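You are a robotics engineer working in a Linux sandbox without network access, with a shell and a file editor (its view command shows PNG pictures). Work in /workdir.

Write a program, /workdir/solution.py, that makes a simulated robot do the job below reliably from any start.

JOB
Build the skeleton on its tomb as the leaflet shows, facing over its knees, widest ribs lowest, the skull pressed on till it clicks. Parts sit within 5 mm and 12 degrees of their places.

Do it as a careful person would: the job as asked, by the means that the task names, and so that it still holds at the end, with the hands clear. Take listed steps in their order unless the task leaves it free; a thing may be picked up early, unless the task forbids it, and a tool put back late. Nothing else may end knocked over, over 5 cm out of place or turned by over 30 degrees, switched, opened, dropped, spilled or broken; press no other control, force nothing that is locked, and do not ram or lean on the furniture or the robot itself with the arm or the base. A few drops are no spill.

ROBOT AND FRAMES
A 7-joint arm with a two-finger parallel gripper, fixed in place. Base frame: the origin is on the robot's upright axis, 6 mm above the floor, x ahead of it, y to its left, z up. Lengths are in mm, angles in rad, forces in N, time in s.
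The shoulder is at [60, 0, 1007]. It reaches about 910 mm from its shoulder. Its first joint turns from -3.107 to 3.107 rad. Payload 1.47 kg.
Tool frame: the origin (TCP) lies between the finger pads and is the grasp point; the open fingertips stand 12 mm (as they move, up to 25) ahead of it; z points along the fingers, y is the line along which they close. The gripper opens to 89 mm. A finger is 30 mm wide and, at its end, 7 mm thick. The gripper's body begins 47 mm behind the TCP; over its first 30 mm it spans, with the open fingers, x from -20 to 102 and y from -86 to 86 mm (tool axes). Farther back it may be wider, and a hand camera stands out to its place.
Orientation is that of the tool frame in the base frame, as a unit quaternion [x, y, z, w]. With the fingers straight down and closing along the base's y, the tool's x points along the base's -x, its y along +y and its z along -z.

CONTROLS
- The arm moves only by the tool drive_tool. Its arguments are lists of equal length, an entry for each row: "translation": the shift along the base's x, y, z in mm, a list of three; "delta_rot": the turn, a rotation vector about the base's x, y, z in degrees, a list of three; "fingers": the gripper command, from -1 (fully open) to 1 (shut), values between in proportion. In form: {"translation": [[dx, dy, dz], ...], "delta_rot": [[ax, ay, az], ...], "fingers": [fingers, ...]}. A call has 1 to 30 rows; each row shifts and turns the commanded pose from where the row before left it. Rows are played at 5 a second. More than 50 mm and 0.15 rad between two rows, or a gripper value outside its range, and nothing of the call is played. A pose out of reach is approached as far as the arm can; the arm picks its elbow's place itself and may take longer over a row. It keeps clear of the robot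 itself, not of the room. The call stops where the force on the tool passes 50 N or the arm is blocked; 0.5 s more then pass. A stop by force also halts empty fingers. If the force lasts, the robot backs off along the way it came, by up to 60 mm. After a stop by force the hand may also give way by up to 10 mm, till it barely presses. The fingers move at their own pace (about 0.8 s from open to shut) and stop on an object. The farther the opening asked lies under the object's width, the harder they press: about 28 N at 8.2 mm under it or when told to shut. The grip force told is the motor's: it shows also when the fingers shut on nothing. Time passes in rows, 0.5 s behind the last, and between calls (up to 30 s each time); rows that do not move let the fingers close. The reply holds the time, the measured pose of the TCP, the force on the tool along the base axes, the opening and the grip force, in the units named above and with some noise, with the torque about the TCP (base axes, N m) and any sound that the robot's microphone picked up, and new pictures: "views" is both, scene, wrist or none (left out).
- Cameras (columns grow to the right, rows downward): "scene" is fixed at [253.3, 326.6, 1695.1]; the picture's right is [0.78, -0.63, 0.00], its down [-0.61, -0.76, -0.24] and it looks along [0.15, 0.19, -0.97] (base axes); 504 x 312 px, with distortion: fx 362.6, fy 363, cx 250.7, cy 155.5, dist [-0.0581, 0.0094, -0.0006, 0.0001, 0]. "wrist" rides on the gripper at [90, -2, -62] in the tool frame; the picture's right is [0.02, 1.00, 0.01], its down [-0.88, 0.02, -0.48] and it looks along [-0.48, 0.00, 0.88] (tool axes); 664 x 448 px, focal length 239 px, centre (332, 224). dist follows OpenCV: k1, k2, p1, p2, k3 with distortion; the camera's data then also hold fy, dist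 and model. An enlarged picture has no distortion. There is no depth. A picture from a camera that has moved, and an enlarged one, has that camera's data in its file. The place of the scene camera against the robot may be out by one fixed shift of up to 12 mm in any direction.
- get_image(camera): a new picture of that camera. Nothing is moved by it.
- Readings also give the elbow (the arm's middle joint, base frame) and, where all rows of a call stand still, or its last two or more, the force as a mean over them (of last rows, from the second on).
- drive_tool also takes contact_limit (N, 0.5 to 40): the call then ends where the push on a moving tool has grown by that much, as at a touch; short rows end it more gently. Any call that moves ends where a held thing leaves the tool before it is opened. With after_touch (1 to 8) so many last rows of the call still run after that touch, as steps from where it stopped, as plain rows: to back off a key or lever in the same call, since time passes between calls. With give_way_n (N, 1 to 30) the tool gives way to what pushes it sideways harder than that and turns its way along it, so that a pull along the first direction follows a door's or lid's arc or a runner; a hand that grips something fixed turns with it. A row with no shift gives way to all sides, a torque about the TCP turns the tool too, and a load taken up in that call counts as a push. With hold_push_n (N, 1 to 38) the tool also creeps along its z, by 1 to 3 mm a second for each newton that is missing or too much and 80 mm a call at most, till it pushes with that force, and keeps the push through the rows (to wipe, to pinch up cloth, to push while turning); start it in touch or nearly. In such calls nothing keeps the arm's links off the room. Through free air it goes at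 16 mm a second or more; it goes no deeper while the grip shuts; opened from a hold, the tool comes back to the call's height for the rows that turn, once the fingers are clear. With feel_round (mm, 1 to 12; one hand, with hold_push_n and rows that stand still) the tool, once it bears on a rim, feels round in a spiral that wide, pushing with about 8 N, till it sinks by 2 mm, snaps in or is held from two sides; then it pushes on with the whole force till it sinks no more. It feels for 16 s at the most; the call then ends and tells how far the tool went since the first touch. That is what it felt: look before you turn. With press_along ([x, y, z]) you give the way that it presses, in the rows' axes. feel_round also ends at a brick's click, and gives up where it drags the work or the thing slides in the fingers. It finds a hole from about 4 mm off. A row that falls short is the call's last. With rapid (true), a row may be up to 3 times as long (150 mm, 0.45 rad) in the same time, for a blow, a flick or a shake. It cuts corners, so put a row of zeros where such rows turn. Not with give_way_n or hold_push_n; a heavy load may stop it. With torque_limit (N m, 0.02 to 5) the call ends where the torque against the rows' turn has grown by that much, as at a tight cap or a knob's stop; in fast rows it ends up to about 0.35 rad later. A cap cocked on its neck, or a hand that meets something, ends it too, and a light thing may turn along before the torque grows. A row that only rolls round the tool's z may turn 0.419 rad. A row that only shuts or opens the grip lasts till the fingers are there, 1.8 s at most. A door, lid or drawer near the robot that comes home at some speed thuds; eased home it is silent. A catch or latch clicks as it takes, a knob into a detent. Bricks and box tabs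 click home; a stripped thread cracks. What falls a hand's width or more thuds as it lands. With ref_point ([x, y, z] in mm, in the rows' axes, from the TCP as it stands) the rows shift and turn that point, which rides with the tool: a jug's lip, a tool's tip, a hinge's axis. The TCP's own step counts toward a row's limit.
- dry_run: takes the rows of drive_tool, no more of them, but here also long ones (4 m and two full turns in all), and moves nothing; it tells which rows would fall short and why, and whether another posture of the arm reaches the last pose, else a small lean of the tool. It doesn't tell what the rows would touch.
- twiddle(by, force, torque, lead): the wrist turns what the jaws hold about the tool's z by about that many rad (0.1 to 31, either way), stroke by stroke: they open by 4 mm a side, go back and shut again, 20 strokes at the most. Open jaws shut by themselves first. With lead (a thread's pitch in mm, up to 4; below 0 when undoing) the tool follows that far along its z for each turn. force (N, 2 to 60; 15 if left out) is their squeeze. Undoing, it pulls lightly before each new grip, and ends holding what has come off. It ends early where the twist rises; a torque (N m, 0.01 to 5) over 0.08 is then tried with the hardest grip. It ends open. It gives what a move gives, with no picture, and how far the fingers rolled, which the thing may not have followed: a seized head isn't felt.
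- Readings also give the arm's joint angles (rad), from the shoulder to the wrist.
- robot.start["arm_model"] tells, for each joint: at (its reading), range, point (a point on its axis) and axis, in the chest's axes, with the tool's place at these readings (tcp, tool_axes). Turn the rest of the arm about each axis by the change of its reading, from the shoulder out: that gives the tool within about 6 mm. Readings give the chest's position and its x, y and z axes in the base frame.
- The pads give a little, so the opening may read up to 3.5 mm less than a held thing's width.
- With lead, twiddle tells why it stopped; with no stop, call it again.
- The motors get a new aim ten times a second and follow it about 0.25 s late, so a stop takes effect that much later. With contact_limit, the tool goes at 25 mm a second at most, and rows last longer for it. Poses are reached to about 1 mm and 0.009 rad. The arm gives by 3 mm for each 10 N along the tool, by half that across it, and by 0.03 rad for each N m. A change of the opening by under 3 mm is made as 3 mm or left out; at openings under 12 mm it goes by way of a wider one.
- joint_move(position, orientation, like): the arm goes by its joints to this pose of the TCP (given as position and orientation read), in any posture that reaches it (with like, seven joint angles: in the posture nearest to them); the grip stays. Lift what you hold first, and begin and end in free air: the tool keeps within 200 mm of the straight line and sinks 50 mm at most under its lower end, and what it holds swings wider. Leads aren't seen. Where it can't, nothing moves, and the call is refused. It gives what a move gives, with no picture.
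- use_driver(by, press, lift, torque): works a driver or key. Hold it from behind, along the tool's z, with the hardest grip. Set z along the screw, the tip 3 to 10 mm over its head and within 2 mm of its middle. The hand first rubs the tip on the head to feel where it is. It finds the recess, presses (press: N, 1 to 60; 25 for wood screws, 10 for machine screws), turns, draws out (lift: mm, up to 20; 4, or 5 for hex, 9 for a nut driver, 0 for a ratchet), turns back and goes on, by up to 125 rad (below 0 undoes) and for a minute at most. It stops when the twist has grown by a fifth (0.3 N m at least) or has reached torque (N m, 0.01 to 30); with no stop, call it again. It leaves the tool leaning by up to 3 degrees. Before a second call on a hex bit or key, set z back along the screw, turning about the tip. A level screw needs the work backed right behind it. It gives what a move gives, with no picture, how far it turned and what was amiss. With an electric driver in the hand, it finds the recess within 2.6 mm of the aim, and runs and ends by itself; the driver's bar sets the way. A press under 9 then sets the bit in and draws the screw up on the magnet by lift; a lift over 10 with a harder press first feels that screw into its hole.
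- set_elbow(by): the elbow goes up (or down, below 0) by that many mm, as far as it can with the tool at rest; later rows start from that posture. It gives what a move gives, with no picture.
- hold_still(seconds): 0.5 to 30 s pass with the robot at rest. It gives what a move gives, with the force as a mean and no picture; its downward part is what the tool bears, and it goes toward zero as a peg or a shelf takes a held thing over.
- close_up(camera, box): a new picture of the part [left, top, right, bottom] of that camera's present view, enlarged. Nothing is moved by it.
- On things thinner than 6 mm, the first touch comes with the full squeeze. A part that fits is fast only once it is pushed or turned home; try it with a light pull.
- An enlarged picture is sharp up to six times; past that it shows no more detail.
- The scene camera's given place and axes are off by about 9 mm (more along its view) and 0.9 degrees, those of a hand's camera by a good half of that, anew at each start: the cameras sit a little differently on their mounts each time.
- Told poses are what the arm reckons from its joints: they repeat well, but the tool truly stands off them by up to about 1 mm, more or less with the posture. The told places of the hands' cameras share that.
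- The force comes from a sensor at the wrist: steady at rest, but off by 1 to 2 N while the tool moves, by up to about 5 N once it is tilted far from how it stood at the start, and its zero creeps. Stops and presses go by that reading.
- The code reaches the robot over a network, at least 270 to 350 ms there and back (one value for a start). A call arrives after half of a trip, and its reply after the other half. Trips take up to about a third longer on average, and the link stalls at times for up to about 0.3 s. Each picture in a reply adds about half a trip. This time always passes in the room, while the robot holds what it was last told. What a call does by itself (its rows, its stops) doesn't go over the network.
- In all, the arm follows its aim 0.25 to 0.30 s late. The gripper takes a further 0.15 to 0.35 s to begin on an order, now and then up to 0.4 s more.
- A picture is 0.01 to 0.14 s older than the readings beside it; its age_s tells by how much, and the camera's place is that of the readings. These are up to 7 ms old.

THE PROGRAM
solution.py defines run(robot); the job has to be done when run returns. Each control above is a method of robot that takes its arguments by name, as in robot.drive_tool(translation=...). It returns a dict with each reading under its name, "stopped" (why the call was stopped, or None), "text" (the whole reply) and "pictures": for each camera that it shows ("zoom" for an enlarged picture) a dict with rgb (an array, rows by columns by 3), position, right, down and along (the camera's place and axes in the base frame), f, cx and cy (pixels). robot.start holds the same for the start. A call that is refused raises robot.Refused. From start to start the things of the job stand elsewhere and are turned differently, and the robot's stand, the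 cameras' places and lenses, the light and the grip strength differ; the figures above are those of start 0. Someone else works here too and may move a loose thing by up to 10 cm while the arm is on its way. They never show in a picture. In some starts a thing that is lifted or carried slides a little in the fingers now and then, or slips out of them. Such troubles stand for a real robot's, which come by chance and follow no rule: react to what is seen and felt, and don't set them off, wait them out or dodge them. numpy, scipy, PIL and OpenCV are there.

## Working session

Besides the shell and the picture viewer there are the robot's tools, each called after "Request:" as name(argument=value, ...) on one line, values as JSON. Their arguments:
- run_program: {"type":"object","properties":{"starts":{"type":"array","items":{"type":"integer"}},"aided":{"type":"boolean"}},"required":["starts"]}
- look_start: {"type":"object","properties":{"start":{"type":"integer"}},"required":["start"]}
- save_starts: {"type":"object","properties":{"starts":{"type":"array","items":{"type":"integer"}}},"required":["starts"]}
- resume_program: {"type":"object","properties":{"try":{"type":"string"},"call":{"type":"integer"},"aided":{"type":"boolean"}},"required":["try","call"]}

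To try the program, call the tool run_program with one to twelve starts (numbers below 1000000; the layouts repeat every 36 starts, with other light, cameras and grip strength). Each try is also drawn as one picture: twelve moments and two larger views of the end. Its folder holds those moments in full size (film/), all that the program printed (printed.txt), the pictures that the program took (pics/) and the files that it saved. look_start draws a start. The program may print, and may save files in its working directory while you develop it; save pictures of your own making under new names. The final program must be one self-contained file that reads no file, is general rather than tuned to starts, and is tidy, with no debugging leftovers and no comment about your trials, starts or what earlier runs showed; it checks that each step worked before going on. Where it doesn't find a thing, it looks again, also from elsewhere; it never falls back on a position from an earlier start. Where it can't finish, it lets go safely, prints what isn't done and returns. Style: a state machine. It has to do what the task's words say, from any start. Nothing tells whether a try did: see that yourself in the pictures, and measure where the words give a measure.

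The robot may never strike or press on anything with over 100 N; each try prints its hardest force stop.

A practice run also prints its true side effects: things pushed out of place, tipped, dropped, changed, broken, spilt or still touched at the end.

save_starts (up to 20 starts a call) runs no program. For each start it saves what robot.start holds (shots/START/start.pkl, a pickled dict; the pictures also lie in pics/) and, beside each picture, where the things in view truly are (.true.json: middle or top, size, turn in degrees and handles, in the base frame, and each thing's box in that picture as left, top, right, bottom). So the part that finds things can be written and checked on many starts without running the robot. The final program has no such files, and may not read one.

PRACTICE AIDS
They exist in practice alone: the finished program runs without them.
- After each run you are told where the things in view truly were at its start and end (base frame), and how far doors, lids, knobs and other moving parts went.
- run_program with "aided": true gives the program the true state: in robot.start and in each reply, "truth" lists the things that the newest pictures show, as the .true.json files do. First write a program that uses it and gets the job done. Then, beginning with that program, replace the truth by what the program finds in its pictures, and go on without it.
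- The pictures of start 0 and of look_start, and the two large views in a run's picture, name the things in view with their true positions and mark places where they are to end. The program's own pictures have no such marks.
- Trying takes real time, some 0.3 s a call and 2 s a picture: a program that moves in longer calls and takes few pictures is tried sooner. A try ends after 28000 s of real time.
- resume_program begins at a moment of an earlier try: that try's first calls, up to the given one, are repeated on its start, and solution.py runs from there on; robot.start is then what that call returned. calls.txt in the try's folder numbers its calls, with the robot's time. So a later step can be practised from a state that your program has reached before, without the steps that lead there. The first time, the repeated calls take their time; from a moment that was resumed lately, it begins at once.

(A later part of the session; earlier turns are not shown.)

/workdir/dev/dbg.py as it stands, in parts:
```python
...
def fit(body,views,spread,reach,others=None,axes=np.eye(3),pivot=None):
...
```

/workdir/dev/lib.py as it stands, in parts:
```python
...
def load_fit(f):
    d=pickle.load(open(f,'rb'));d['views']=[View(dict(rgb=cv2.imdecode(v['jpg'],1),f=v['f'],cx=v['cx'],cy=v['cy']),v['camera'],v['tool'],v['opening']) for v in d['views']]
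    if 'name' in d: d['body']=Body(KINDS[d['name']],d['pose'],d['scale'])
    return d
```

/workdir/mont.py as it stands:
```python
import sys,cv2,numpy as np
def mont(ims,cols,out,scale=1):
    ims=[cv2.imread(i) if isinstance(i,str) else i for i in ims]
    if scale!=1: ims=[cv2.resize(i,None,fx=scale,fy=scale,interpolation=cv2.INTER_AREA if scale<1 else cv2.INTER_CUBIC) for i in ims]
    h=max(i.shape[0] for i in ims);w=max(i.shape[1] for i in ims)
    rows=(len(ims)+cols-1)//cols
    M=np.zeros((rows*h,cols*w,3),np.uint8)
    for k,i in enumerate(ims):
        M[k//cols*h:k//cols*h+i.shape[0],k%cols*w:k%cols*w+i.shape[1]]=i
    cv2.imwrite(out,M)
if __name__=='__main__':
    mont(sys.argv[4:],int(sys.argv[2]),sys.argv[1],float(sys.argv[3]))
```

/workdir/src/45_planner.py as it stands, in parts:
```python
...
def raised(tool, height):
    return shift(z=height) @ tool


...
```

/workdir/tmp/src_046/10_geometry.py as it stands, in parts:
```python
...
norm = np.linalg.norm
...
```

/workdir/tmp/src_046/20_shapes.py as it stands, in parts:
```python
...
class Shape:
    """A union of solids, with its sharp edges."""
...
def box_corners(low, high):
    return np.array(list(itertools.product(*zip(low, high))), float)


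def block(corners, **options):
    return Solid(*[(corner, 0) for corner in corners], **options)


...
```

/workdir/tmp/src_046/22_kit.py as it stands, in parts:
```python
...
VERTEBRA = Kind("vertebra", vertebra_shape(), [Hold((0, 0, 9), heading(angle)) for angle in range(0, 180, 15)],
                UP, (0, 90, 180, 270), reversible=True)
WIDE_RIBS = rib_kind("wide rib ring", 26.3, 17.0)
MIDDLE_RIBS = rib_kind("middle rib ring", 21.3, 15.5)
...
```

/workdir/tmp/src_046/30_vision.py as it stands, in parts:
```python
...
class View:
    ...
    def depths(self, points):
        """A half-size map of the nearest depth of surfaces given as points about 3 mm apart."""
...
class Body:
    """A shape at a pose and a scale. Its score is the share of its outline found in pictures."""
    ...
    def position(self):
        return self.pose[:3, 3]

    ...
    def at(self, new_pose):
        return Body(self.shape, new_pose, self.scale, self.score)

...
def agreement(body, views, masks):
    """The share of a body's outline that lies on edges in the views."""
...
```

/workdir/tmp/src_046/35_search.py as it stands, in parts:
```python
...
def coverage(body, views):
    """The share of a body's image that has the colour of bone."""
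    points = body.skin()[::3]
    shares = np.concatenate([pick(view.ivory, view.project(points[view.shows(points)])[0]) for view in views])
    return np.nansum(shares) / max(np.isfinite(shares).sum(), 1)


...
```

```bash
cd /workdir && cat src/30_vision.py; cat dev/lib.py dev/dbg.py dev/ed.py mk.sh
```

```text
# ---------------------------------------------------------------- fitting shapes to pictures

class View:
    """A picture of the hand camera, with the poses of the camera and the tool."""

    MIX = np.array([[1 / 3, 1 / 3, 1 / 3], [0.9, 0.0, -0.9], [-0.4, 0.8, -0.4]], np.float32)

    def __init__(self, picture, camera, tool, opening):
        self.rgb = np.ascontiguousarray(picture["rgb"], np.uint8)
        self.f = picture["f"]
        self.centre = np.array([picture["cx"], picture["cy"]]) - 0.5
        self.size = np.array(self.rgb.shape[1::-1])
        self.camera, self.tool, self.opening = camera, tool, opening
        self.colours = cv2.GaussianBlur(self.rgb.astype(np.float32), (0, 0), 0.7) @ self.MIX.T

    @property
    def eye(self):
        return self.camera[:3, 3]

    @cached_property
    def tints(self):
        return tints(self)

    @cached_property
    def ivory(self):
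        return ivory(self)

    @cached_property
    def bare(self):
        return bare_table(self)

    def project(self, points):
        """Pixels and depths of points in the base frame."""
        local = (np.asarray(points, float) - self.eye) @ self.camera[:3, :3]
        depth = np.maximum(local[..., 2], 3.0)
        return self.centre + self.f * local[..., :2] / depth[..., None], depth

    def rays(self, pixels):
        flat = (np.asarray(pixels, float) - self.centre) / self.f
        return unit(np.concatenate([flat, np.ones_like(flat[..., :1])], -1)) @ self.camera[:3, :3].T

    def cast(self, points, level):
        """Where the lines of sight to the points meet a level."""
        return self.eye + (points - self.eye) * (level - self.eye[2]) / (points[:, 2:] - self.eye[2])

    def shows(self, points, margin=3):
        """Which points are inside the picture and not behind a finger."""
        pixels, depth = self.project(points)
        shown = (depth > 10) & (pixels > margin).all(1) & (pixels < self.size - 1 - margin).all(1)
        to_tool = inv(self.tool)
        eye = apply(to_tool, self.eye)
        way = apply(to_tool, points) - eye + 1e-9
        for low, high in finger_boxes(self.opening):
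            one, other = (low - 0.7 - eye) / way, (high + 0.7 - eye) / way
            enters = np.minimum(one, other).max(1)
            shown &= (enters > 1) | (enters > np.maximum(one, other).min(1))
        return shown

    def silhouettes(self, shape, frame):
        """For each solid, its outline as a closed loop of points in the base frame."""
        eye, loops = apply(inv(frame), self.eye), []
        for grazed in shape.grazing_points(eye):
            points = apply(frame, grazed)
            order = cv2.convexHull(self.project(points)[0].astype(np.float32), returnPoints=False)[:, 0]
            loops.append(points[np.r_[order, order[0]]])
        return loops

    def fill(self, loops):
        mask = np.zeros(self.rgb.shape[:2], np.uint8)
        for loop in loops:
            pixels = np.clip(self.project(loop)[0], -2e4, 2e4)
            cv2.fillConvexPoly(mask, np.round(pixels * 8).astype(np.int32), 1, shift=3)
        return mask

    def depths(self, points):
        """A half-size map of the nearest depth of surfaces given as points about 3 mm apart."""
        pixels, depth = self.project(points)
        inside = (pixels > 0).all(1) & (pixels < self.size - 1).all(1)
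        (x, y), depth = np.round(pixels[inside] / 2).astype(int).T, depth[inside]
        spans = np.minimum(1.25 ** np.round(np.emath.logn(1.25, 1.15 * self.f / depth)), 60).astype(int)
        nearest = np.full(self.size[::-1] // 2 + 1, 1e4, np.float32)
        for span in np.unique(spans):
            layer, alike_far = np.full_like(nearest, 1e4), spans == span
            np.minimum.at(layer, (y[alike_far], x[alike_far]), depth[alike_far])
            nearest = np.minimum(nearest, cv2.erode(layer, np.ones((2 * span + 1, 2 * span + 1), np.uint8)))
        return nearest


@dataclass(eq=False)
class Body:
    """A shape at a pose and a scale. Its score is the share of its outline found in pictures."""
    shape: Shape
    pose: np.ndarray
    scale: float
    score: float = 0.0

    @property
    def frame(self):
        return self.pose @ np.diag([self.scale] * 3 + [1])

    @property
    def position(self):
        return self.pose[:3, 3]

    @property
    def middle(self):
        return self.point(self.shape.skin().mean(0))

    def at(self, new_pose):
        return Body(self.shape, new_pose, self.scale, self.score)

    def point(self, local):
        return apply(self.frame, local)

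    def skin(self):
        return self.point(self.shape.skin())


@dataclass
class Outline:
    """Samples along the edges that a body should show in a view."""
    points: np.ndarray
    pixels: np.ndarray
    depth: np.ndarray
    normals: np.ndarray
    dark: np.ndarray
    weight: np.ndarray
    line: np.ndarray


def pick(image, pixels):
    x, y = np.round(pixels).astype(int).T
    return image[np.clip(y, 0, image.shape[0] - 1), np.clip(x, 0, image.shape[1] - 1)]


def outline(body, view, hidden=None, spacing=4.0):
    frame = body.frame
    loops = view.silhouettes(body.shape, frame)
    eye = apply(inv(frame), view.eye)
    lines = [(k, loop, False, 1.0) for k, loop in enumerate(loops) if body.shape.solids[k].traced]
    for k, rim in enumerate(body.shape.rims, len(loops)):
        if rim.faces_eye(eye):
            lines.append((k, apply(frame, rim.points), rim.dark, rim.weight))
    columns = [(np.zeros((0, 3)), np.zeros((0, 2)), np.zeros(0, bool), np.zeros(0), np.zeros(0, int))]
    for k, line, dark, weight in lines:
        pixels, depth = view.project(line)
        steps = np.diff(pixels, axis=0)
        run = np.r_[0, np.cumsum(norm(steps, axis=1) + 1e-9)]
        count = int(np.clip(run[-1] / spacing, 12 if dark else 2, 800))
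        place = np.interp((np.arange(count) + 0.5) * run[-1] / count, run, np.arange(len(run)))
        i, part = place.astype(int), place % 1
        part = part / depth[i + 1] / (part / depth[i + 1] + (1 - part) / depth[i])
        columns.append((line[i] + part[:, None] * (line[i + 1] - line[i]), unit(steps[i])[:, ::-1] * (-1, 1),
                        np.full(count, dark), np.full(count, weight), np.full(count, k)))
    points, normals, dark, weight, line = (np.concatenate(column) for column in zip(*columns))
    pixels, depth = view.project(points)
    keep = view.shows(points)
    keep &= (line >= len(loops)) | (pick(view.fill(loops), pixels - 2.0 * normals) == 0)
    if hidden is not None:
        keep &= pick(hidden, pixels / 2) > depth - 5
    return Outline(*(column[keep] for column in (points, pixels, depth, normals, dark, weight, line)))


def find_edges(view, samples, reach, count=3):
    """The strongest edges across each sample: their offsets (px) and how much each is trusted."""
    steps = np.arange(-reach - 2, reach + 3, dtype=np.float32)
    tangents = samples.normals[:, ::-1] * (1, -1)
    profile = 0
    for side in (-1.5, 0.0, 1.5):
        grid = (samples.pixels + side * tangents)[:, None] + steps[:, None] * samples.normals[:, None]
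        profile = profile + cv2.remap(view.colours, grid.astype(np.float32), None, cv2.INTER_CUBIC,
                                      borderMode=cv2.BORDER_REPLICATE) / 3
    slope = (profile[:, 2:] - profile[:, :-2]) / 2
    strength = np.where(samples.dark[:, None], np.maximum(slope[..., 0], -0.6 * slope[..., 0]), norm(slope, axis=2))
    before, middle, after = strength[:, :-2], strength[:, 1:-1], strength[:, 2:]
    floor = ndimage.grey_opening(strength, size=(1, 9), mode="nearest")[:, 1:-1]
    peaks = np.where((middle >= before) & (middle > after), middle - floor, 0)
    offsets = steps[2:-2] + np.clip(0.5 * (after - before) / np.maximum(2 * middle - before - after, 1e-6), -1, 1)
    best = np.argsort(-peaks, axis=1)[:, :count]
    peaks, offsets = np.take_along_axis(peaks, best, 1), np.take_along_axis(offsets, best, 1)
    return offsets, np.clip((peaks - 0.7) / 1.6, 0, 1) * np.sqrt(peaks / (peaks[:, :1] + 1e-6))


def agreement(body, views, masks):
    """The share of a body's outline that lies on edges in the views."""
    found = total = 0.0
    for view, hidden in zip(views, masks):
        samples = outline(body, view, hidden)
        if len(samples.pixels):
            offsets, trust = find_edges(view, samples, 6)
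            near = np.abs(offsets) < (0.7 + 0.2 * view.f / samples.depth)[:, None]
            found += samples.weight @ (trust * near).max(1)
            total += samples.weight.sum()
    return found / max(total, 60.0)


def in_sight(body, views, others):
    """Whether the views should show enough of a body, past the other things' points, to tell where it is."""
    return sum(len(outline(body, view, view.depths(others)).pixels) for view in views) > 70


def fit(body, views, spread, reach, others=None, axes=np.eye(3), pivot=None):
    """Move a body till its outline lies on the edges in the views.

    spread tells how far it may be off: three shifts and three turns (about pivot, along axes)
    and the scale. Edges are first sought within reach (mm). others are points on things that may hide it."""
    spread = np.r_[spread[:3], np.radians(spread[3:6]), spread[6]]
    masks = [None if others is None else view.depths(others) for view in views]
    pivot = body.position if pivot is None else pivot
    start, state = body, np.zeros(7)
    for window in (reach, reach * 0.6, reach * 0.3, reach * 0.15, 0.0, 0.0):
        columns = []
        for view, hidden in zip(views, masks):
            samples = outline(body, view, hidden)
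            if len(samples.pixels) < 5:
                continue
            grain = samples.depth / view.f
            offsets, trust = find_edges(view, samples, int(np.clip(max(window, 0.5) / np.median(grain), 3, 60)))
            slant = -(samples.normals * (samples.pixels - view.centre)).sum(1) / view.f
            across = np.c_[samples.normals, slant] @ view.camera[:3, :3].T
            lever = samples.points - pivot - axes @ (state * spread)[:3]
            rows = np.c_[across @ axes, np.cross(lever, across) @ axes,
                         (across * (samples.points - body.position)).sum(1)]
            columns.append((rows * spread, offsets * grain[:, None], trust, samples.weight, grain))
        if not columns:
            return Body(start.shape, start.pose, start.scale)
        rows, offsets, trust, weight, grain = (np.concatenate(column) for column in zip(*columns))
        weight = weight * min(1.0, 60 * len(columns) / weight.sum()) / (0.06 + 0.3 * grain + 0.05 * window) ** 2
        step = np.zeros(7)
        for share in (0.7, 0.5, 0.35, 0.25, 0.18, 0.12):
            width = (share * window + 0.12 + 0.7 * grain)[:, None]
            belief = trust / (1 + ((offsets - (rows @ step)[:, None]) / width) ** 2) ** 2
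            chosen = np.take_along_axis(offsets, belief.argmax(1)[:, None], 1)[:, 0]
            weighted = rows.T * (weight * belief.max(1))
            step = np.linalg.solve(weighted @ rows + np.eye(7), weighted @ chosen - state)
        state += step
        change = state * spread
        motion = pose(pivot + axes @ change[:3], Rotation.from_rotvec(axes @ change[3:6]).as_matrix()) @ pose(-pivot)
        body = Body(start.shape, motion @ start.pose, start.scale * (1 + change[6]))
    body.score = agreement(body, views, masks)
    return body


import glob,pickle,sys,json,time
sys.path.insert(0,'/workdir');sys.path.insert(0,'/workdir/dev')
from mont import mont
import cal0
for _f in sorted(glob.glob(__import__('os').environ.get('SRC','/workdir/src')+'/*.py')): exec(compile(open(_f).read(),_f,'exec'))
np.set_printoptions(precision=2,suppress=True,linewidth=200)
def load_old(run):
    L=pickle.load(open(f'/workdir/runs/{run}/log.pkl','rb'))
    x=cal0.calibrate([l['pic'] for l in L if l['tag'] in('cal','mid')])[0]
    fix=pose(x[3:6],Rotation.from_rotvec(x[:3]/1000).as_matrix())
    told=lambda p:pose(p['position'],Rotation.from_matrix(np.array([p['right'],p['down'],p['along']]).T).as_matrix())
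    M=np.mean([inv(pose(l['p'],l['R']))@told(l['pic']) for l in L if l['tag']=='cal'],0);M[:3,:3]=Rotation.from_matrix(M[:3,:3]).as_matrix()
    V=[]
    for l in L:
        w=l['pic']['rgb'].shape[1]>600;c=told(l['pic'])
        v=View(l['pic'],c@fix if w else c,c@inv(M) if w else pose(l['p'],l['R']),l.get('opening') or 88.8);v.tag=l['tag'];v.truth=l.get('truth');V.append(v)
    return V
def truth(s):
    T={}
    for c in('scene','wrist'):
        for t in json.load(open(f'/workdir/shots/{s}/pics/000_{c}.true.json'))['things']: T[(t['name'],tuple(t['centre']))]=t
    return list(T.values())
def draw(view,bodies,k=1,others=None,text='',crop=False):
    im=cv2.resize(view.rgb[:,:,::-1],None,fx=k,fy=k,interpolation=cv2.INTER_CUBIC).copy();P=[]
    for b in bodies:
        s=outline(b,view,None if others is None else view.depths(others))
        if not len(s.pixels): continue
        o,t=find_edges(view,s,6);ok=(t*(np.abs(o)<(0.7+0.2*view.f/s.depth)[:,None])).max(1)
        for p,g in zip(s.pixels,ok): cv2.circle(im,tuple(np.round(((p+.5)*k-.5)*8).astype(int)),7,(0,200,0) if g>.5 else (0,0,255),-1,cv2.LINE_AA,3)
        P.append(s.pixels*k)
    if crop and P:
        P=np.vstack(P);a=np.maximum(P.min(0)-25,0).astype(int);b=(P.max(0)+25).astype(int);im=im[a[1]:b[1],a[0]:b[0]].copy()
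    cv2.putText(im,text,(5,15),0,.5,(0,0,255))
    return im
def ortho(view,T,half,res=8,grid=5):
    "picture of the plane z=0 of frame T with a mm grid"
    hx,hy=half if np.ndim(half) else (half,half)
    xs=np.arange(-hx,hx,1/res);ys=np.arange(hy,-hy,-1/res);X,Y=np.meshgrid(xs,ys)
    uv=view.project(apply(T,np.dstack([X,Y,0*X])))[0].astype(np.float32)
    im=cv2.remap(view.rgb[:,:,::-1].copy(),uv,None,cv2.INTER_CUBIC);ov=im.copy()
    for g in range(-200,200,grid):
        c=(0,0,255) if g==0 else (255,0,0) if g%10==0 else (255,200,0)
        cv2.line(ov,(int((g+hx)*res),0),(int((g+hx)*res),9999),c);cv2.line(ov,(0,int((hy-g)*res)),(9999,int((hy-g)*res)),c)
    return cv2.addWeighted(im,.75,ov,.25,0)
def load_pic(f,fix=np.eye(4),opening=88.8):
    import os
    def rd(f):
        j=json.load(open(f.replace('.png','.json')));j['rgb']=cv2.imread(f)[:,:,::-1];return j
    j=rd(f);c=camera_pose(j)
    M=pose([90,-2,-62],Rotation.from_matrix(np.array([[0,1,0],[-.88,0,-.48],[-.48,0,.88]]).T).as_matrix())
    return View(j,c@fix,c@inv(M),opening)
KINDS={k.name:k for k,_ in STEPS};KINDS.update({'wide ribs':WIDE_RIBS,'middle ribs':MIDDLE_RIBS,'narrow ribs':NARROW_RIBS});KINDS['tomb']=TOMB;KINDS['holder']=HOLDER
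def load_fit(f):
    d=pickle.load(open(f,'rb'));d['views']=[View(dict(rgb=cv2.imdecode(v['jpg'],1),f=v['f'],cx=v['cx'],cy=v['cy']),v['camera'],v['tool'],v['opening']) for v in d['views']]
    if 'name' in d: d['body']=Body(KINDS[d['name']],d['pose'],d['scale'])
    return d


# ======== debug hooks
import pickle as _pk, time as _tm
np.set_printoptions(precision=1,suppress=True,linewidth=200)
_LOG=open('log.txt','w');_N=[0];_T=[0.];_S=[''];_C=[0]
def _p(*a): print(*a,file=_LOG,flush=True)
def _draw(view,b,others):
    im=view.rgb[:,:,::-1].copy()
    s=outline(b,view,None if others is None else view.depths(others))
    if len(s.pixels):
        o,t=find_edges(view,s,6);ok=(t*(np.abs(o)<(0.7+0.2*view.f/s.depth)[:,None])).max(1)
        for p,g in zip(s.pixels,ok): cv2.circle(im,tuple(np.round(p*8).astype(int)),7,(0,200,0) if g>.5 else (0,0,255),-1,cv2.LINE_AA,3)
    return im
_fit=fit
def fit(body,views,spread,reach,others=None,axes=np.eye(3),pivot=None):
    import sys
    r=_fit(body,views,spread,reach,others,axes,pivot);who=sys._getframe(1).f_code.co_name
    if who not in('recognise','find_box'):
        nm=getattr(body.shape,'name','tomb' if body.shape is TOMB else 'holder');_N[0]+=1
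        _p(f'   fit#{_N[0]} {who} {nm} {r.score:.2f} d',np.round((r.position-body.position)@axes,2),'r',rotation_between(body.pose,r.pose)@axes,f's {r.scale:.4f}' if spread[6] else '')
        cv2.imwrite(f'f{_N[0]:03d}.jpg',np.hstack([cv2.resize(_draw(v,r,others),(664,448)) for v in views[:3]]))
        _pk.dump(dict(who=who,name=nm,pose=body.pose,scale=body.scale,out=r.pose,score=r.score,spread=spread,reach=reach,others=None if others is None else others.astype(np.float32),axes=axes,pivot=pivot,
            views=[dict(jpg=cv2.imencode('.jpg',v.rgb,[1,97])[1],f=v.f,cx=v.centre[0]+.5,cy=v.centre[1]+.5,camera=v.camera,tool=v.tool,opening=v.opening) for v in views]),open(f'f{_N[0]:03d}.pkl','wb'))
    return r
_idf=Surveyor.identify
def _identify(self,spot,fallen):
    b=_idf(self,spot,fallen);_p('   spot',spot,b.shape.name,f'{b.score:.2f}',b.position,f'yaw {yaw_of(b.pose):.0f} lean {lean_of(b.pose):.0f}');return b
Surveyor.identify=_identify
def _wrap(name):
    f=getattr(Builder,name)
    def g(self):
        _p(f'[{_T[0]:.0f}s c{_C[0]}] {name.upper()} step {self.step}');t=_tm.process_time()
        try: r=f(self)
        except Exception as e: _p('  !!',repr(e));raise
        finally:
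            if _tm.process_time()-t>4: _p(f'   cpu {_tm.process_time()-t:.1f}')
        if name=='choose' and r is State.APPROACH:
            p=self.plan;_p(f'   plan {p.bone.shape.name} w {p.grip.width:.1f} mid',p.grip.middle,f'lean {lean_of(p.bone.pose@p.grip.tool@DOWN):.0f}/{lean_of(p.goal.pose@p.grip.tool@DOWN):.0f} sw {p.pick_swivel}/{p.place_swivel} aside {p.aside:.0f} to {p.goal.step} cost {p.cost:.2f} x',p.grip.tool[:3,0])
        return r
    setattr(Builder,name,g)
for _s in State:
    if _s is not State.DONE: _wrap(_s.name.lower())
_drv=Arm.drive
def _drive(self,*t,**k):
    ok=_drv(self,*t,**k)
    if not ok or not t or any(o in k for o in('contact_limit','hold_push_n')):
        _p('   drive',ok,'err',(self.tool-(t[-1] if t else self.aim))[:3,3],'F',self.force,f'op {self.opening}')
    return ok
Arm.drive=_drive
class _Spy:
    def __init__(s,r): s._r=r;s.start=r.start;s.Refused=r.Refused
    def __getattr__(s,n):
        f=getattr(s._r,n)
        def g(**k):
            r=f(**k);_C[0]+=1;_T[0]=r.get('time',_T[0])
            if r['stopped'] and "row's line" not in r['stopped']: _p('   STOP',r['stopped'])
            for key in r:
                if key not in('stopped','text','time','position','orientation','force','mean force','wrist_torque','opening','gripper_force','joint angles','elbow','chest position','chest axes','pictures','truth','taken') and 'joints allow' not in key and 'of its own' not in key: _p(f'   KEY c{_C[0]}',key,':',r[key])
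            return r
        return g
_lr=Surveyor.look_round
def _look_round(self):
    V=_lr(self);_pk.dump(dict(views=[dict(jpg=cv2.imencode('.png',v.rgb)[1],f=v.f,cx=v.centre[0]+.5,cy=v.centre[1]+.5,camera=v.camera,tool=v.tool,opening=v.opening) for v in V]),open(f'round{self.rounds}.pkl','wb'));return V
Surveyor.look_round=_look_round
_run=run
def run(robot):
    try: _run(_Spy(robot))
    finally: _p(f'END {_T[0]:.0f}s calls {_C[0]} cpu {_tm.process_time():.0f}')
_trv=Arm.travel
def _travel(self,target,*a,**k):
    j0=self.joints.copy();p0=self.tool[:3,3].copy()
    try: _trv(self,target,*a,**k)
    finally:
        with np.printoptions(precision=2):
            _p('     travel',p0.round(),'->',target[:3,3].round(),f'lean {lean_of(target@DOWN):.0f}',a,'want',self.model.solve(target,*a[:1]),'got',self.joints,f'c{_C[0]}')
Arm.travel=_travel
_ch=Builder.choose
def _choose(self):
    S=self.scene;b=lambda x:(getattr(x.shape,'name',''),x.pose,x.scale)
    _pk.dump(dict(middle=S.middle,tomb=b(S.tomb),holder=b(S.holder),loose=[b(x) for x in S.loose],placed=S.placed,clutter=S.clutter.astype(np.float32),chart=S.chart.middle,inland=S.inland.astype(np.float32),home=self.arm.clicked),open(f's{_C[0]:04d}.pkl','wb'))
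    return _ch(self)
Builder.choose=_choose
_rt=Planner.route
def _route(self,*a):
    r=_rt(self,*a)
    if min(r[0].gap,r[2].gap)<=NARROW or r[1].gap<=15: _p('   TIGHT route',[round(x.gap,1) for x in r],len(a[-1])>0)
    return r
Planner.route=_route
def sub(f,a,b):
    import glob;f=glob.glob(f'/workdir/src/{f}*')[0] if '/' not in f else f
    s=open(f).read();assert a in s,(f,a);open(f,'w').write(s.replace(a,b))
def span(f,a,b,new):
    import glob;f=glob.glob(f'/workdir/src/{f}*')[0] if '/' not in f else f
    s=open(f).read();i=s.index(a);j=s.index(b,i+1) if b else len(s);open(f,'w').write(s[:i]+new+s[j:])
#!/bin/bash
# mk.sh [extra files]: build solution.py from src (+ dev extras)
cd /workdir; cat src/*.py "$@" > solution.py; python3 -m py_compile solution.py
```

View /workdir/runs/051_start110/f080.jpg

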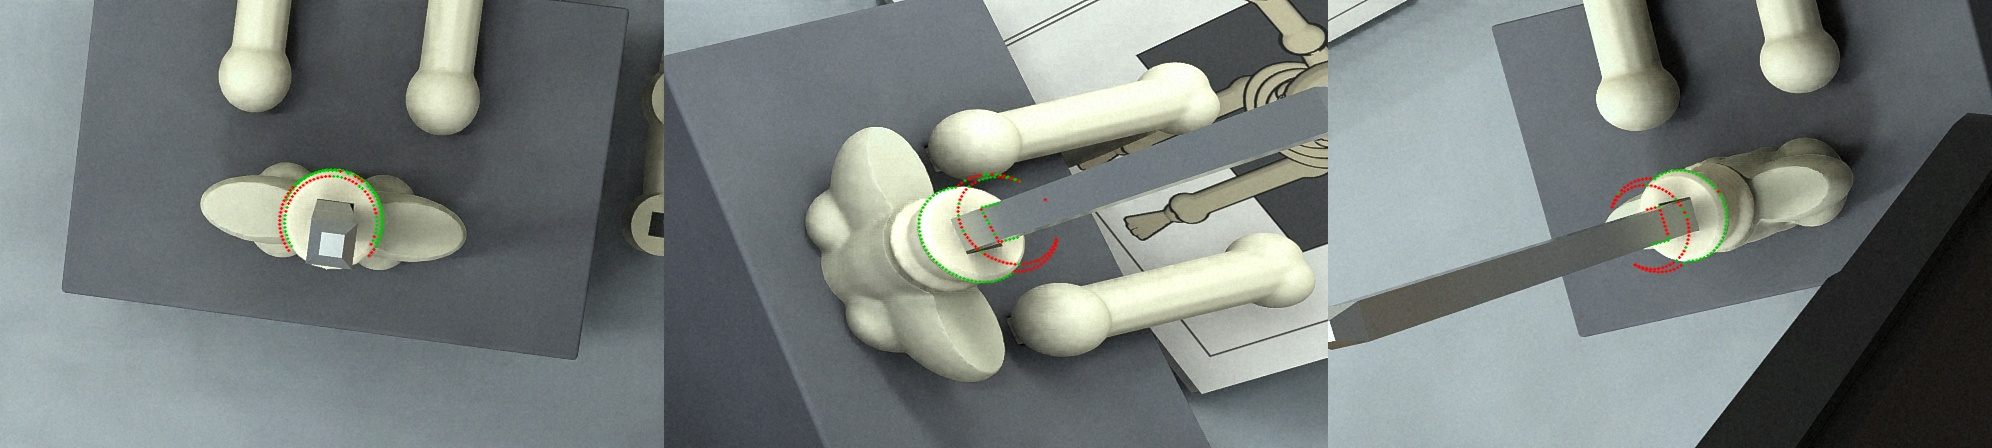

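```bash
cd /workdir && cat > dev/q13.py <<'E'
import glob,re,collections
rows=[]
for f in sorted(glob.glob('/workdir/runs/0[2-5]*/log.txt')):
    st=None;cur=None
    L=open(f).read().split('\n')
    for i,l in enumerate(L):
        m=re.match(r'\[(\d+)s c(\d+)\] (\w+) step (\d+)',l)
        if m:
            if cur: rows.append((f.split('/')[-2],)+cur+(int(m[4])>step,));cur=None
            st=m[3];step=int(m[4])
        m=re.match(r'   fit#(\d+) (see_place|find_in_place|<listcomp>) ([a-z ]+) ([\d.]+) d (.*)',l)
        if m and st=='SURVEY' and m[3] not in('leg','arm','tomb'):
            c=(int(m[1]),step,m[3],float(m[4]),m[5])
            if cur is None or c[3]>cur[3]: cur=c
for r in sorted(rows,key=lambda r:(r[2],r[4])): print(*r)
E
python3 dev/q13.py | awk '{print}' | cut -c1-130 | awk 'NR%1==0' | wc -l; python3 dev/q13.py | cut -c1-130 | awk '$3<=4 || /True/' | head -90
```

```text
145
032_start47 35 2 pelvis 0.06 [-0.2  0.2  0.2] r [ 0.1  0.8 -3.7]  False
051_start130 342 2 pelvis 0.06 [ 0.9 -0.7 -0.5] r [ 2.3  3.1 -2.8]  False
039_start81 100 2 pelvis 0.07 [ 0.1 -0.3  2.5] r [ 1.9 -5.7 -0.6]  False
041_start81 369 2 pelvis 0.07 [-0.3 -0.8  1.7] r [ 1.2 -2.4  1.8]  False
042_start90 34 2 pelvis 0.07 [ 0.6  1.1 -0. ] r [ 0.8 -0.5  1.3]  False
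042_start90 36 2 pelvis 0.07 [ 0.3  0.5 -0.1] r [-0.7  0.  -2.5]  False
032_start47 28 2 pelvis 0.09 [ 1.3 -0.3  2. ] r [ 2.3 -2.6  1. ]  False
039_start75 28 2 pelvis 0.09 [-0.3 -0.3  1.8] r [3.3 0.5 2.6]  False
039_start81 92 2 pelvis 0.09 [-2.2 -1.   0.6] r [0.7 3.3 0.6]  False
041_start81 361 2 pelvis 0.09 [-0.5 -1.1  1.6] r [ 1.9  0.5 -4.3]  False
032_start47 42 2 pelvis 0.1 [-0.7  0.9  0.6] r [ 3.   1.8 -2.6]  False
039_start75 37 2 pelvis 0.12 [ 0.2 -0.1  1.6] r [4.1 0.2 1.5]  False
032_start37 380 2 pelvis 0.14 [ 0.6 -0.3  2.4] r [-0.6 -0.5 -0.8]  False
032_start37 528 2 pelvis 0.14 [-0.5 -1.8  7. ] r [ 5.3 -3.2  4.4]  False
039_start81 85 2 pelvis 0.14 [-0.3 -0.1  1.9] r [ 0.1  0.7 -0.1]  False
041_start81 210 2 pelvis 0.15 [ 0.1 -0.1  1.7] r [-0.  -0.5  0.2]  False
048_start26 528 3 vertebra 0.2 [-0.2  0.4  0.1] r [ 0.2 -1.9 -6.7]  False
032_start43 37 3 vertebra 0.27 [ 0.3  0.3 -2.4] r [ 0.1  0.2 13.2]  False
035_start40 174 3 vertebra 0.28 [-0.2  0.5 -2.3] r [-1.1 -0.  -1.2]  False
051_start128 72 3 vertebra 0.28 [ 0.2  0.1 -1.7] r [ 1.8 -1.4  4.8]  False
032_start40 107 3 vertebra 0.29 [ 0.5  0.5 -1. ] r [-1.2 -3.9  0.5]  False
041_start76 122 3 vertebra 0.3 [-0.1 -0.2 -1.5] r [-4.8  1.1  0.3]  False
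041_start79 254 3 vertebra 0.3 [-0.4  0.3 -1. ] r [ 5.2 -1.8  3.4]  False
041_start86 537 3 vertebra 0.31 [ 0.1  0.7 -1.8] r [ 2.6 -1.5  6.7]  False
035_start51 81 3 vertebra 0.32 [ 0.4  0.1 -1.6] r [ 2.7 -2.6 -1.5]  False
039_start75 50 3 vertebra 0.32 [-0.3 -0.6 -1. ] r [-5.5 -1.  -4.2]  False
035_start54 43 3 vertebra 0.33 [-0.2 -0.7 -1.9] r [-4.  -2.5  1.1]  False
039_start77 315 3 vertebra 0.33 [-0.1  0.3 -1.6] r [1.  1.2 0.7]  False
039_start78 55 3 vertebra 0.33 [-0.  -0.7 -1.7] r [-7.  -2.   1.1]  False
049_start64 37 3 vertebra 0.33 [ 0.2 -0.  -1.8] r [-0.9 -0.9 -0.8]  False
029_start13 63 3 vertebra 0.36 [ 0.1 -0.5 -0.9] r [-4.2 -0.4  2.6]  False
032_start39 38 3 vertebra 0.36 [ 0.6  0.1 -1.7] r [ 1.1 -3.9 -7.5]  False
039_start86 63 3 vertebra 0.36 [ 0.2  0.4 -1.1] r [ 2.9 -1.4  1.6]  False
032_start36 36 3 vertebra 0.37 [ 0.1  0.3 -1.8] r [2.5 0.4 0.9]  False
049_start69 36 3 vertebra 0.4 [ 0.   0.5 -1.8] r [ 2.4 -0.1 -2.2]  False
029_start14 44 3 vertebra 0.67 [-0.3  0.5  1.2] r [ 1.3  1.3 -2.3]  True
029_start13 74 3 vertebra 0.73 [ 0.3 -0.4  0.2] r [ 0.8  0.1 -1.2]  True
030_start10 79 3 vertebra 0.73 [0.3 0.2 0.4] r [1.  0.8 4.7]  True
030_start15 44 3 vertebra 0.75 [-0.1  0.2  0.8] r [-1.   1.4 -0.4]  True
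039_start77 330 4 vertebra 0.33 [ 0.5 -0.4 -0.2] r [-1.7  3.   6.2]  False
035_start54 479 4 vertebra 0.34 [0.3 0.1 0.5] r [ -2.5   0.2 -12.3]  False
035_start54 475 4 vertebra 0.35 [ 0.3  0.1 -1.3] r [ 0.4 -7.2 -2.8]  False
042_start91 46 4 vertebra 0.35 [ 0.4 -0.1 -1. ] r [-2.7 -4.2 -1.9]  False
035_start54 473 4 vertebra 0.37 [ 0.5  0.1 -2. ] r [-0.1 -2.2  2. ]  False
035_start40 467 4 vertebra 0.38 [ 0.2  0.1 -2.2] r [ 1.3 -0.1  0.4]  False
035_start40 471 4 vertebra 0.38 [ 0.3  0.1 -2.4] r [-1.   1.7 -1.3]  False
035_start40 477 4 vertebra 0.38 [ 0.7 -0.  -2.1] r [ 0.5 -3.3 -6.5]  False
039_start82 79 4 vertebra 0.38 [ 0.3 -1.1 -2.9] r [-5.   0.4  3.3]  False
035_start40 482 4 vertebra 0.4 [ 0.3  0.1 -2.2] r [-1.3  2.1 -2.9]  False
032_start36 51 4 vertebra 0.41 [ 1.   0.8 -2.5] r [ 5.7 -8.5  5.8]  False
032_start36 58 4 vertebra 0.41 [ 0.4  0.2 -1.9] r [ 0.8 -1.  -1.2]  False
032_start36 61 4 vertebra 0.41 [ 0.4  0.5 -2. ] r [ 3.3  0.8 -1.5]  False
039_start80 260 4 vertebra 0.41 [-0.2  0.4 -2.7] r [-1.9 -3.  -1. ]  False
039_start86 79 4 vertebra 0.41 [-0.1 -0.5 -3.8] r [ 5.   6.4 -0.5]  False
039_start86 85 4 vertebra 0.41 [-0.4 -0.3 -2.9] r [0.2 1.4 1.7]  False
039_start86 87 4 vertebra 0.41 [ 0.2 -0.4 -2.4] r [-1.4 -2.1 -5.3]  False
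039_start80 252 4 vertebra 0.43 [ 0.1  0.4 -2.2] r [ 2.7 -1.6 -3.6]  False
051_start112 80 4 vertebra 0.43 [-0.   0.2 -1.8] r [-2.3  0.6 -0.7]  False
035_start47 71 4 vertebra 0.44 [ 0.1  1.2 -2.9] r [ 7.3  2.6 -2.1]  False
032_start36 66 4 vertebra 0.45 [ 0.1  0.3 -2.2] r [-1.4 -2.5 -2.9]  False
032_start47 63 4 vertebra 0.45 [ 0.7 -0.1 -2.3] r [-2.4 -4.2 -5.2]  False
039_start86 76 4 vertebra 0.45 [-0.5 -0.1 -2.8] r [ 3.2  0.8 -2.4]  False
035_start47 78 4 vertebra 0.47 [ 0.6  0.4 -2.7] r [ 0.4 -1.8 -2.1]  False
035_start51 95 4 vertebra 0.47 [-0.3  0.6 -2.9] r [ 0.8  3.  -2.9]  False
032_start36 53 4 vertebra 0.48 [ 0.1  0.4 -2.1] r [-1.6 -2.1 -4.4]  False
035_start47 76 4 vertebra 0.48 [ 0.6  0.6 -2.3] r [-2.1 -3.1 -1.9]  False
035_start47 84 4 vertebra 0.5 [ 0.6  0.5 -2.3] r [ 1.3 -2.4  0.2]  False
051_start110 80 4 vertebra 0.54 [ 0.3 -0.2 -1.9] r [-1.3 -1.7  1.1]  True
029_start14 116 7 narrow ribs 0.83 [ 0.3 -0.4  1.1] r [-1.5 -2.3  0.2]  True
029_start13 113 7 narrow ribs 0.85 [-0.3  0.1  0.2] r [ 0.8  1.5 -0.6]  True
030_start10 116 7 narrow ribs 0.85 [ 0.1 -0.6  0.6] r [-1.  -2.5 -0.3]  True
030_start15 88 7 narrow ribs 0.85 [ 0.1 -0.3  1.1] r [-2.3 -1.8  0.1]  True
```

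```bash
cd /workdir && grep -n "def coverage" -A14 src/35_search.py; sed -n 1,122p src/20_shapes.py | grep -n "class Shape" -A45; python3 dev/q13.py | awk '$3>4' | awk '{k=$3; s=$0; sub(/\[.*\]/,"",s); a[k]=a[k] " " $(NF)":" ; print s}' | sort -k3,3n -s | awk '{print $3,$(NF-1),$NF}' | awk '{a[$1]=a[$1]" "$2($3=="True"?"T":"")} END{for(k in a)print k,a[k]}'; nproc
```

```text
187:def coverage(body, views):
188-    """The share of a body's image that has the colour of bone."""
189-    points = body.skin()[::3]
190-    shares = np.concatenate([pick(view.ivory, view.project(points[view.shows(points)])[0]) for view in views])
191-    return np.nansum(shares) / max(np.isfinite(shares).sum(), 1)
192-
193-
194-def likeness(body, views, chart, layers, slack):
195-    """Slide a body over the charted views by up to slack cells, to where bone colour fills it best."""
196-    size = chart.size - 2 * slack
197-    score = 0
198-
199-    def paint(view, loops):
200-        mask = np.zeros((size, size), np.uint8)
201-        for loop in loops:
37:class Shape:
38-    """A union of solids, with its sharp edges."""
39-
40-    RING = circle(40)
41-
42-    def __init__(self, solids, rims=()):
43-        self.solids, self.rims, self.cloud = solids, rims, None
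44-        self.centres = np.vstack([solid.centres for solid in solids])[:, None]
45-        self.radii = np.vstack([solid.radii for solid in solids])[:, None]
46-        self.ends = np.cumsum([len(solid.centres) for solid in solids])[:-1] * len(self.RING)
47-
48-    def grazing_points(self, eye):
49-        """For each solid, where lines of sight from the eye graze its ellipsoids."""
50-        to_eye = (eye - self.centres) / self.radii
51-        far = np.maximum(norm(to_eye, axis=2, keepdims=True), 1.001)
52-        first = unit(np.cross(to_eye, [0.36, 0.8, 0.48]))
53-        ring = self.RING[:, :1] * first + self.RING[:, 1:] * np.cross(to_eye / far, first)
54-        points = self.centres + self.radii * (to_eye / far ** 2 + ring * np.sqrt(1 - far ** -2))
55-        return np.split(points.reshape(-1, 3), self.ends)
56-
57-    def skin(self):
58-        """Points about 3 mm apart on the surface."""
59-        if self.cloud is None:
60-            points = np.vstack([solid.skin(3.0) for solid in self.solids])
61-            points = points[np.argsort(-norm(points - points.mean(0), axis=1))]
62-            self.cloud = points[np.unique(np.round(points / 3.0), axis=0, return_index=True)[1]]
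63-        return self.cloud
64-
65-
66-def ball(centre, radii, **options):
67-    return Solid((centre, radii), **options)
68-
69-
70-def rod(start, end, radius, end_radius=None, **options):
71-    return Solid((start, radius), (end, radius if end_radius is None else end_radius), **options)
72-
73-
74-def drum(x, y, low, high, across, along=None, **options):
75-    radii = (across, along or across, 0)
76-    return rod((x, y, low), (x, y, high), radii, **options)
77-
78-
79-def box_corners(low, high):
80-    return np.array(list(itertools.product(*zip(low, high))), float)
81-
82-
5  0.14 0.15 0.16 0.16 0.16 0.18 0.19
6  0.2 0.2 0.21 0.22 0.23 0.24 0.25 0.26 0.26 0.26 0.26 0.27 0.28 0.28 0.29 0.29
7  0.2 0.21 0.24 0.25 0.27 0.27 0.28 0.29 0.45 0.45 0.45 0.48 0.83T 0.85T 0.85T 0.85T
8  0.12 0.12 0.14 0.14 0.14 0.14 0.15 0.16 0.16 0.17 0.17 0.17 0.18 0.19 0.19 0.19 0.2 0.22 0.23 0.24
9  0.16 0.16 0.17 0.17 0.19 0.2 0.2 0.2 0.21 0.22 0.22 0.22 0.23 0.24 0.24 0.24 0.25 0.27
2
```

```bash
cd /workdir && cat > dev/q14.py <<'E'
from lib import *
import subprocess,os
from multiprocessing import Pool
rows=[l.split() for l in subprocess.check_output(['python3','/workdir/dev/q13.py']).decode().strip().split('\n')]
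def go(r):
    f=f'/workdir/runs/{r[0]}/f{int(r[1]):03d}.pkl'
    if not os.path.exists(f): return None
    d=load_fit(f);b=d['body'].at(d['out']);V=d['views'];o=d['others']
    masks=[v.depths(o) for v in V]
    cov=coverage(b,V)
    top=Body(Shape([block(box_corners((0,0,1),(1,1,2)),traced=False)],b.shape.rims),b.pose,b.scale)
    rim=agreement(top,V,masks)
    low=d['body'].at(raised(d['pose'],-11*b.scale))
    keep=~((norm(o[:,:2]-b.position[:2],axis=1)<11.5*b.scale)&(o[:,2]>low.position[2]+0.5)&(norm(o[:,:2]-b.position[:2],axis=1)>5.3))
    tw=fit(low,V,(1,1,2,3,3,3,0),4.0,o[keep]).score
    return f'{r[0]} {r[1]} step {r[2]} {r[-1]} score {d["score"]:.2f} cov {cov:.2f} rim {rim:.2f} twin {tw:.2f}'
with Pool(4) as P:
    for x in P.map(go,[r for r in rows if r[3]=='vertebra']):
        if x: print(x)
E
cd dev && python3 q14.py
```

```text
048_start26 528 step 3 False score 0.20 cov 0.78 rim 0.16 twin 0.31
032_start43 37 step 3 False score 0.27 cov 0.90 rim 0.26 twin 0.42
035_start40 174 step 3 False score 0.28 cov 0.84 rim 0.15 twin 0.38
051_start128 72 step 3 False score 0.28 cov 0.81 rim 0.20 twin 0.38
032_start40 107 step 3 False score 0.29 cov 0.82 rim 0.14 twin 0.40
041_start76 122 step 3 False score 0.30 cov 0.82 rim 0.16 twin 0.37
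041_start79 254 step 3 False score 0.30 cov 0.91 rim 0.22 twin 0.30
041_start86 537 step 3 False score 0.31 cov 0.88 rim 0.23 twin 0.43
035_start51 81 step 3 False score 0.32 cov 0.85 rim 0.23 twin 0.44
039_start75 50 step 3 False score 0.32 cov 0.86 rim 0.24 twin 0.44
035_start54 43 step 3 False score 0.33 cov 0.84 rim 0.18 twin 0.45
039_start77 315 step 3 False score 0.33 cov 0.84 rim 0.16 twin 0.41
039_start78 55 step 3 False score 0.33 cov 0.88 rim 0.25 twin 0.45
049_start64 37 step 3 False score 0.33 cov 0.85 rim 0.21 twin 0.43
029_start13 63 step 3 False score 0.36 cov 0.84 rim 0.26 twin 0.47
032_start39 38 step 3 False score 0.36 cov 0.89 rim 0.30 twin 0.52
039_start86 63 step 3 False score 0.36 cov 0.85 rim 0.20 twin 0.44
032_start36 36 step 3 False score 0.37 cov 0.92 rim 0.19 twin 0.47
049_start69 36 step 3 False score 0.40 cov 0.94 rim 0.31 twin 0.44
029_start14 44 step 3 True score 0.67 cov 0.98 rim 0.62 twin 0.40
029_start13 74 step 3 True score 0.73 cov 0.98 rim 0.64 twin 0.48
030_start10 79 step 3 True score 0.73 cov 0.93 rim 0.71 twin 0.38
030_start15 44 step 3 True score 0.75 cov 0.98 rim 0.64 twin 0.52
039_start77 330 step 4 False score 0.33 cov 0.78 rim 0.20 twin 0.63
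035_start54 479 step 4 False score 0.34 cov 0.78 rim 0.25 twin 0.72
035_start54 475 step 4 False score 0.35 cov 0.82 rim 0.24 twin 0.76
042_start91 46 step 4 False score 0.35 cov 0.78 rim 0.24 twin 0.78
035_start54 473 step 4 False score 0.37 cov 0.81 rim 0.21 twin 0.82
035_start40 467 step 4 False score 0.38 cov 0.86 rim 0.24 twin 0.65
035_start40 471 step 4 False score 0.38 cov 0.81 rim 0.22 twin 0.65
035_start40 477 step 4 False score 0.38 cov 0.89 rim 0.22 twin 0.72
039_start82 79 step 4 False score 0.38 cov 0.82 rim 0.24 twin 0.78
035_start40 482 step 4 False score 0.40 cov 0.81 rim 0.24 twin 0.62
032_start36 51 step 4 False score 0.41 cov 0.82 rim 0.26 twin 0.73
032_start36 58 step 4 False score 0.41 cov 0.85 rim 0.28 twin 0.76
032_start36 61 step 4 False score 0.41 cov 0.79 rim 0.28 twin 0.74
039_start80 260 step 4 False score 0.41 cov 0.89 rim 0.31 twin 0.70
039_start86 79 step 4 False score 0.41 cov 0.88 rim 0.37 twin 0.74
039_start86 85 step 4 False score 0.41 cov 0.86 rim 0.34 twin 0.70
039_start86 87 step 4 False score 0.41 cov 0.82 rim 0.26 twin 0.77
039_start80 252 step 4 False score 0.43 cov 0.84 rim 0.27 twin 0.77
051_start112 80 step 4 False score 0.43 cov 0.79 rim 0.24 twin 0.75
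035_start47 71 step 4 False score 0.44 cov 0.89 rim 0.34 twin 0.61
032_start36 66 step 4 False score 0.45 cov 0.89 rim 0.30 twin 0.77
032_start47 63 step 4 False score 0.45 cov 0.86 rim 0.32 twin 0.65
039_start86 76 step 4 False score 0.45 cov 0.85 rim 0.37 twin 0.70
035_start47 78 step 4 False score 0.47 cov 0.86 rim 0.34 twin 0.62
035_start51 95 step 4 False score 0.47 cov 0.80 rim 0.31 twin 0.71
032_start36 53 step 4 False score 0.48 cov 0.89 rim 0.31 twin 0.77
035_start47 76 step 4 False score 0.48 cov 0.89 rim 0.35 twin 0.68
035_start47 84 step 4 False score 0.50 cov 0.88 rim 0.36 twin 0.68
051_start110 80 step 4 True score 0.54 cov 0.80 rim 0.41 twin 0.79
```

```bash
cd /workdir && cat > dev/q15.py <<'E'
from lib import *
import subprocess,os,re
rows=[l.split() for l in subprocess.check_output(['python3','/workdir/dev/q13.py']).decode().strip().split('\n')]
for r in rows:
    if r[2]!='5': continue
    f=f'/workdir/runs/{r[0]}/f{int(r[1]):03d}.pkl'
    if not os.path.exists(f): continue
    d=load_fit(f);V=d['views'];o=d['others'];s=d['scale'];out=[]
    for k in (1,2):
        low=Body(VERTEBRA,raised(d['pose'],-11*k*s),s);rr=norm(o[:,:2]-low.position[:2],axis=1)
        keep=~((rr<11.5*s)&(o[:,2]>low.position[2]+0.5)&(rr>5.3))
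        out.append(fit(low,V,(1,1,2,3,3,3,0),4.0,o[keep]).score)
    print(r[0],r[1],np.round(out,2))
import collections
D=collections.defaultdict(list)
for f in sorted(glob.glob('/workdir/runs/0[3-5]*/log.txt')):
    for l in open(f):
        m=re.match(r'   fit#(\d+) release ([a-z ]+) ([\d.]+) d \[(.*?)\] r \[(.*?)\]',l)
        if m and m[2] not in('leg','arm'):
            d=np.array(m[4].split(),float);r=np.array(m[5].split(),float);D[m[2].replace('ribs','rib ring')].append((float(m[3]),d[2],norm(d),norm(r)))
            if norm(d)>4 or norm(r)>9 or float(m[3])<0.55: print(f.split('/')[-2],l.strip())
for k,v in D.items():
    v=np.array(v);print(k,len(v),np.percentile(v,[0,2,50,98,100],axis=0).T.round(2).tolist())
E
cd dev && python3 q15.py
```

```text
039_start75 72 [0.5  0.44]
029_start14 87 [0.75 0.55]
031_start21 99 [0.72 0.46]
035_start43 336 [0.57 0.43]
049_start61 55 [0.73 0.53]
032_start47 217 [0.68 0.56]
035_start43 340 [0.61 0.51]
031_start15 fit#107 release skull 0.95 d [-0.2  0.4  4. ] r [ 0.1  0.1 -0.4]
032_start22 fit#183 release skull 0.94 d [-0.2 -0.3  4. ] r [-1.   0.9 -0. ]
032_start44 fit#238 release skull 0.96 d [0.1 0.2 4.1] r [ 0.4  0.4 -0.2]
032_start46 fit#452 release skull 0.87 d [-0.1 -0.3  4.1] r [-0.3  0.1 -0.2]
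035_start43 fit#404 release skull 0.88 d [0.9 1.  4. ] r [ 0.  -0.5 -0.1]
035_start48 fit#234 release skull 0.94 d [-0.2 -0.5  4. ] r [-0.4 -0.1 -0.1]
035_start52 fit#97 release skull 0.94 d [ 0.2 -0.4  4.2] r [-0.5 -0.1  0.3]
037_start55 fit#52 release vertebra 0.65 d [ 1.   0.8 -0. ] r [ -2.   -3.  -13.2]
037_start57 fit#183 release skull 0.92 d [-0.3  0.5  4.1] r [0.3 0.2 0.6]
039_start77 fit#340 release vertebra 0.44 d [ 0.1  0.3 -0.1] r [-0.1  0.1  3.5]
039_start77 fit#390 release skull 0.97 d [ 0.8 -0.2  4.5] r [-0.2 -0.4  0.3]
049_start67 fit#95 release skull 0.97 d [ 0.4 -0.5  4.2] r [-0.4 -0.1  0. ]
051_start105 fit#84 release vertebra 0.62 d [-1.2  0.4  0.2] r [-1.  -2.4 -9. ]
051_start110 fit#91 release wide rib ring 0.89 d [-0.1 -0.1 -8.2] r [-1.5  3.6  0.1]
051_start110 fit#100 release middle rib ring 0.48 d [ 0.3  0.2 -1.6] r [-0.9  0.9  0.7]
051_start110 fit#109 release narrow rib ring 0.32 d [0.7 0.2 0.3] r [0.5 2.5 4.1]
pelvis 94 [[0.7, 0.72, 0.86, 0.91, 0.91], [0.6, 0.99, 2.0, 3.3, 3.5], [0.61, 1.28, 2.11, 3.39, 3.64], [0.22, 0.24, 0.6, 1.37, 3.21]]
vertebra 180 [[0.44, 0.6, 0.8, 0.94, 0.98], [-1.2, -0.8, 0.5, 1.84, 2.3], [0.17, 0.24, 0.87, 1.92, 2.45], [0.14, 0.22, 2.19, 7.94, 13.68]]
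wide rib ring 89 [[0.84, 0.85, 0.94, 0.97, 0.98], [-8.2, 0.93, 2.0, 2.92, 3.1], [0.99, 1.33, 2.21, 3.11, 8.2], [2.42, 2.83, 3.22, 3.52, 3.9]]
middle rib ring 89 [[0.48, 0.74, 0.89, 0.95, 0.97], [-1.6, 0.53, 1.4, 2.22, 2.9], [0.47, 0.89, 1.6, 2.39, 3.01], [0.73, 1.2, 3.02, 3.43, 3.5]]
shoulder bone 88 [[0.89, 0.91, 0.94, 0.97, 0.98], [-0.2, -0.03, 0.7, 1.23, 1.4], [0.14, 0.22, 0.82, 1.29, 1.4], [0.1, 0.19, 0.57, 1.93, 2.95]]
skull 86 [[0.84, 0.84, 0.92, 0.98, 0.99], [2.4, 2.54, 3.45, 4.2, 4.5], [2.43, 2.56, 3.5, 4.23, 4.57], [0.22, 0.22, 0.46, 1.94, 2.23]]
narrow rib ring 87 [[0.32, 0.81, 0.9, 0.95, 0.96], [0.1, 0.37, 1.2, 2.1, 2.3], [0.46, 0.59, 1.35, 2.2, 2.38], [0.1, 0.14, 0.68, 3.19, 4.83]]
```

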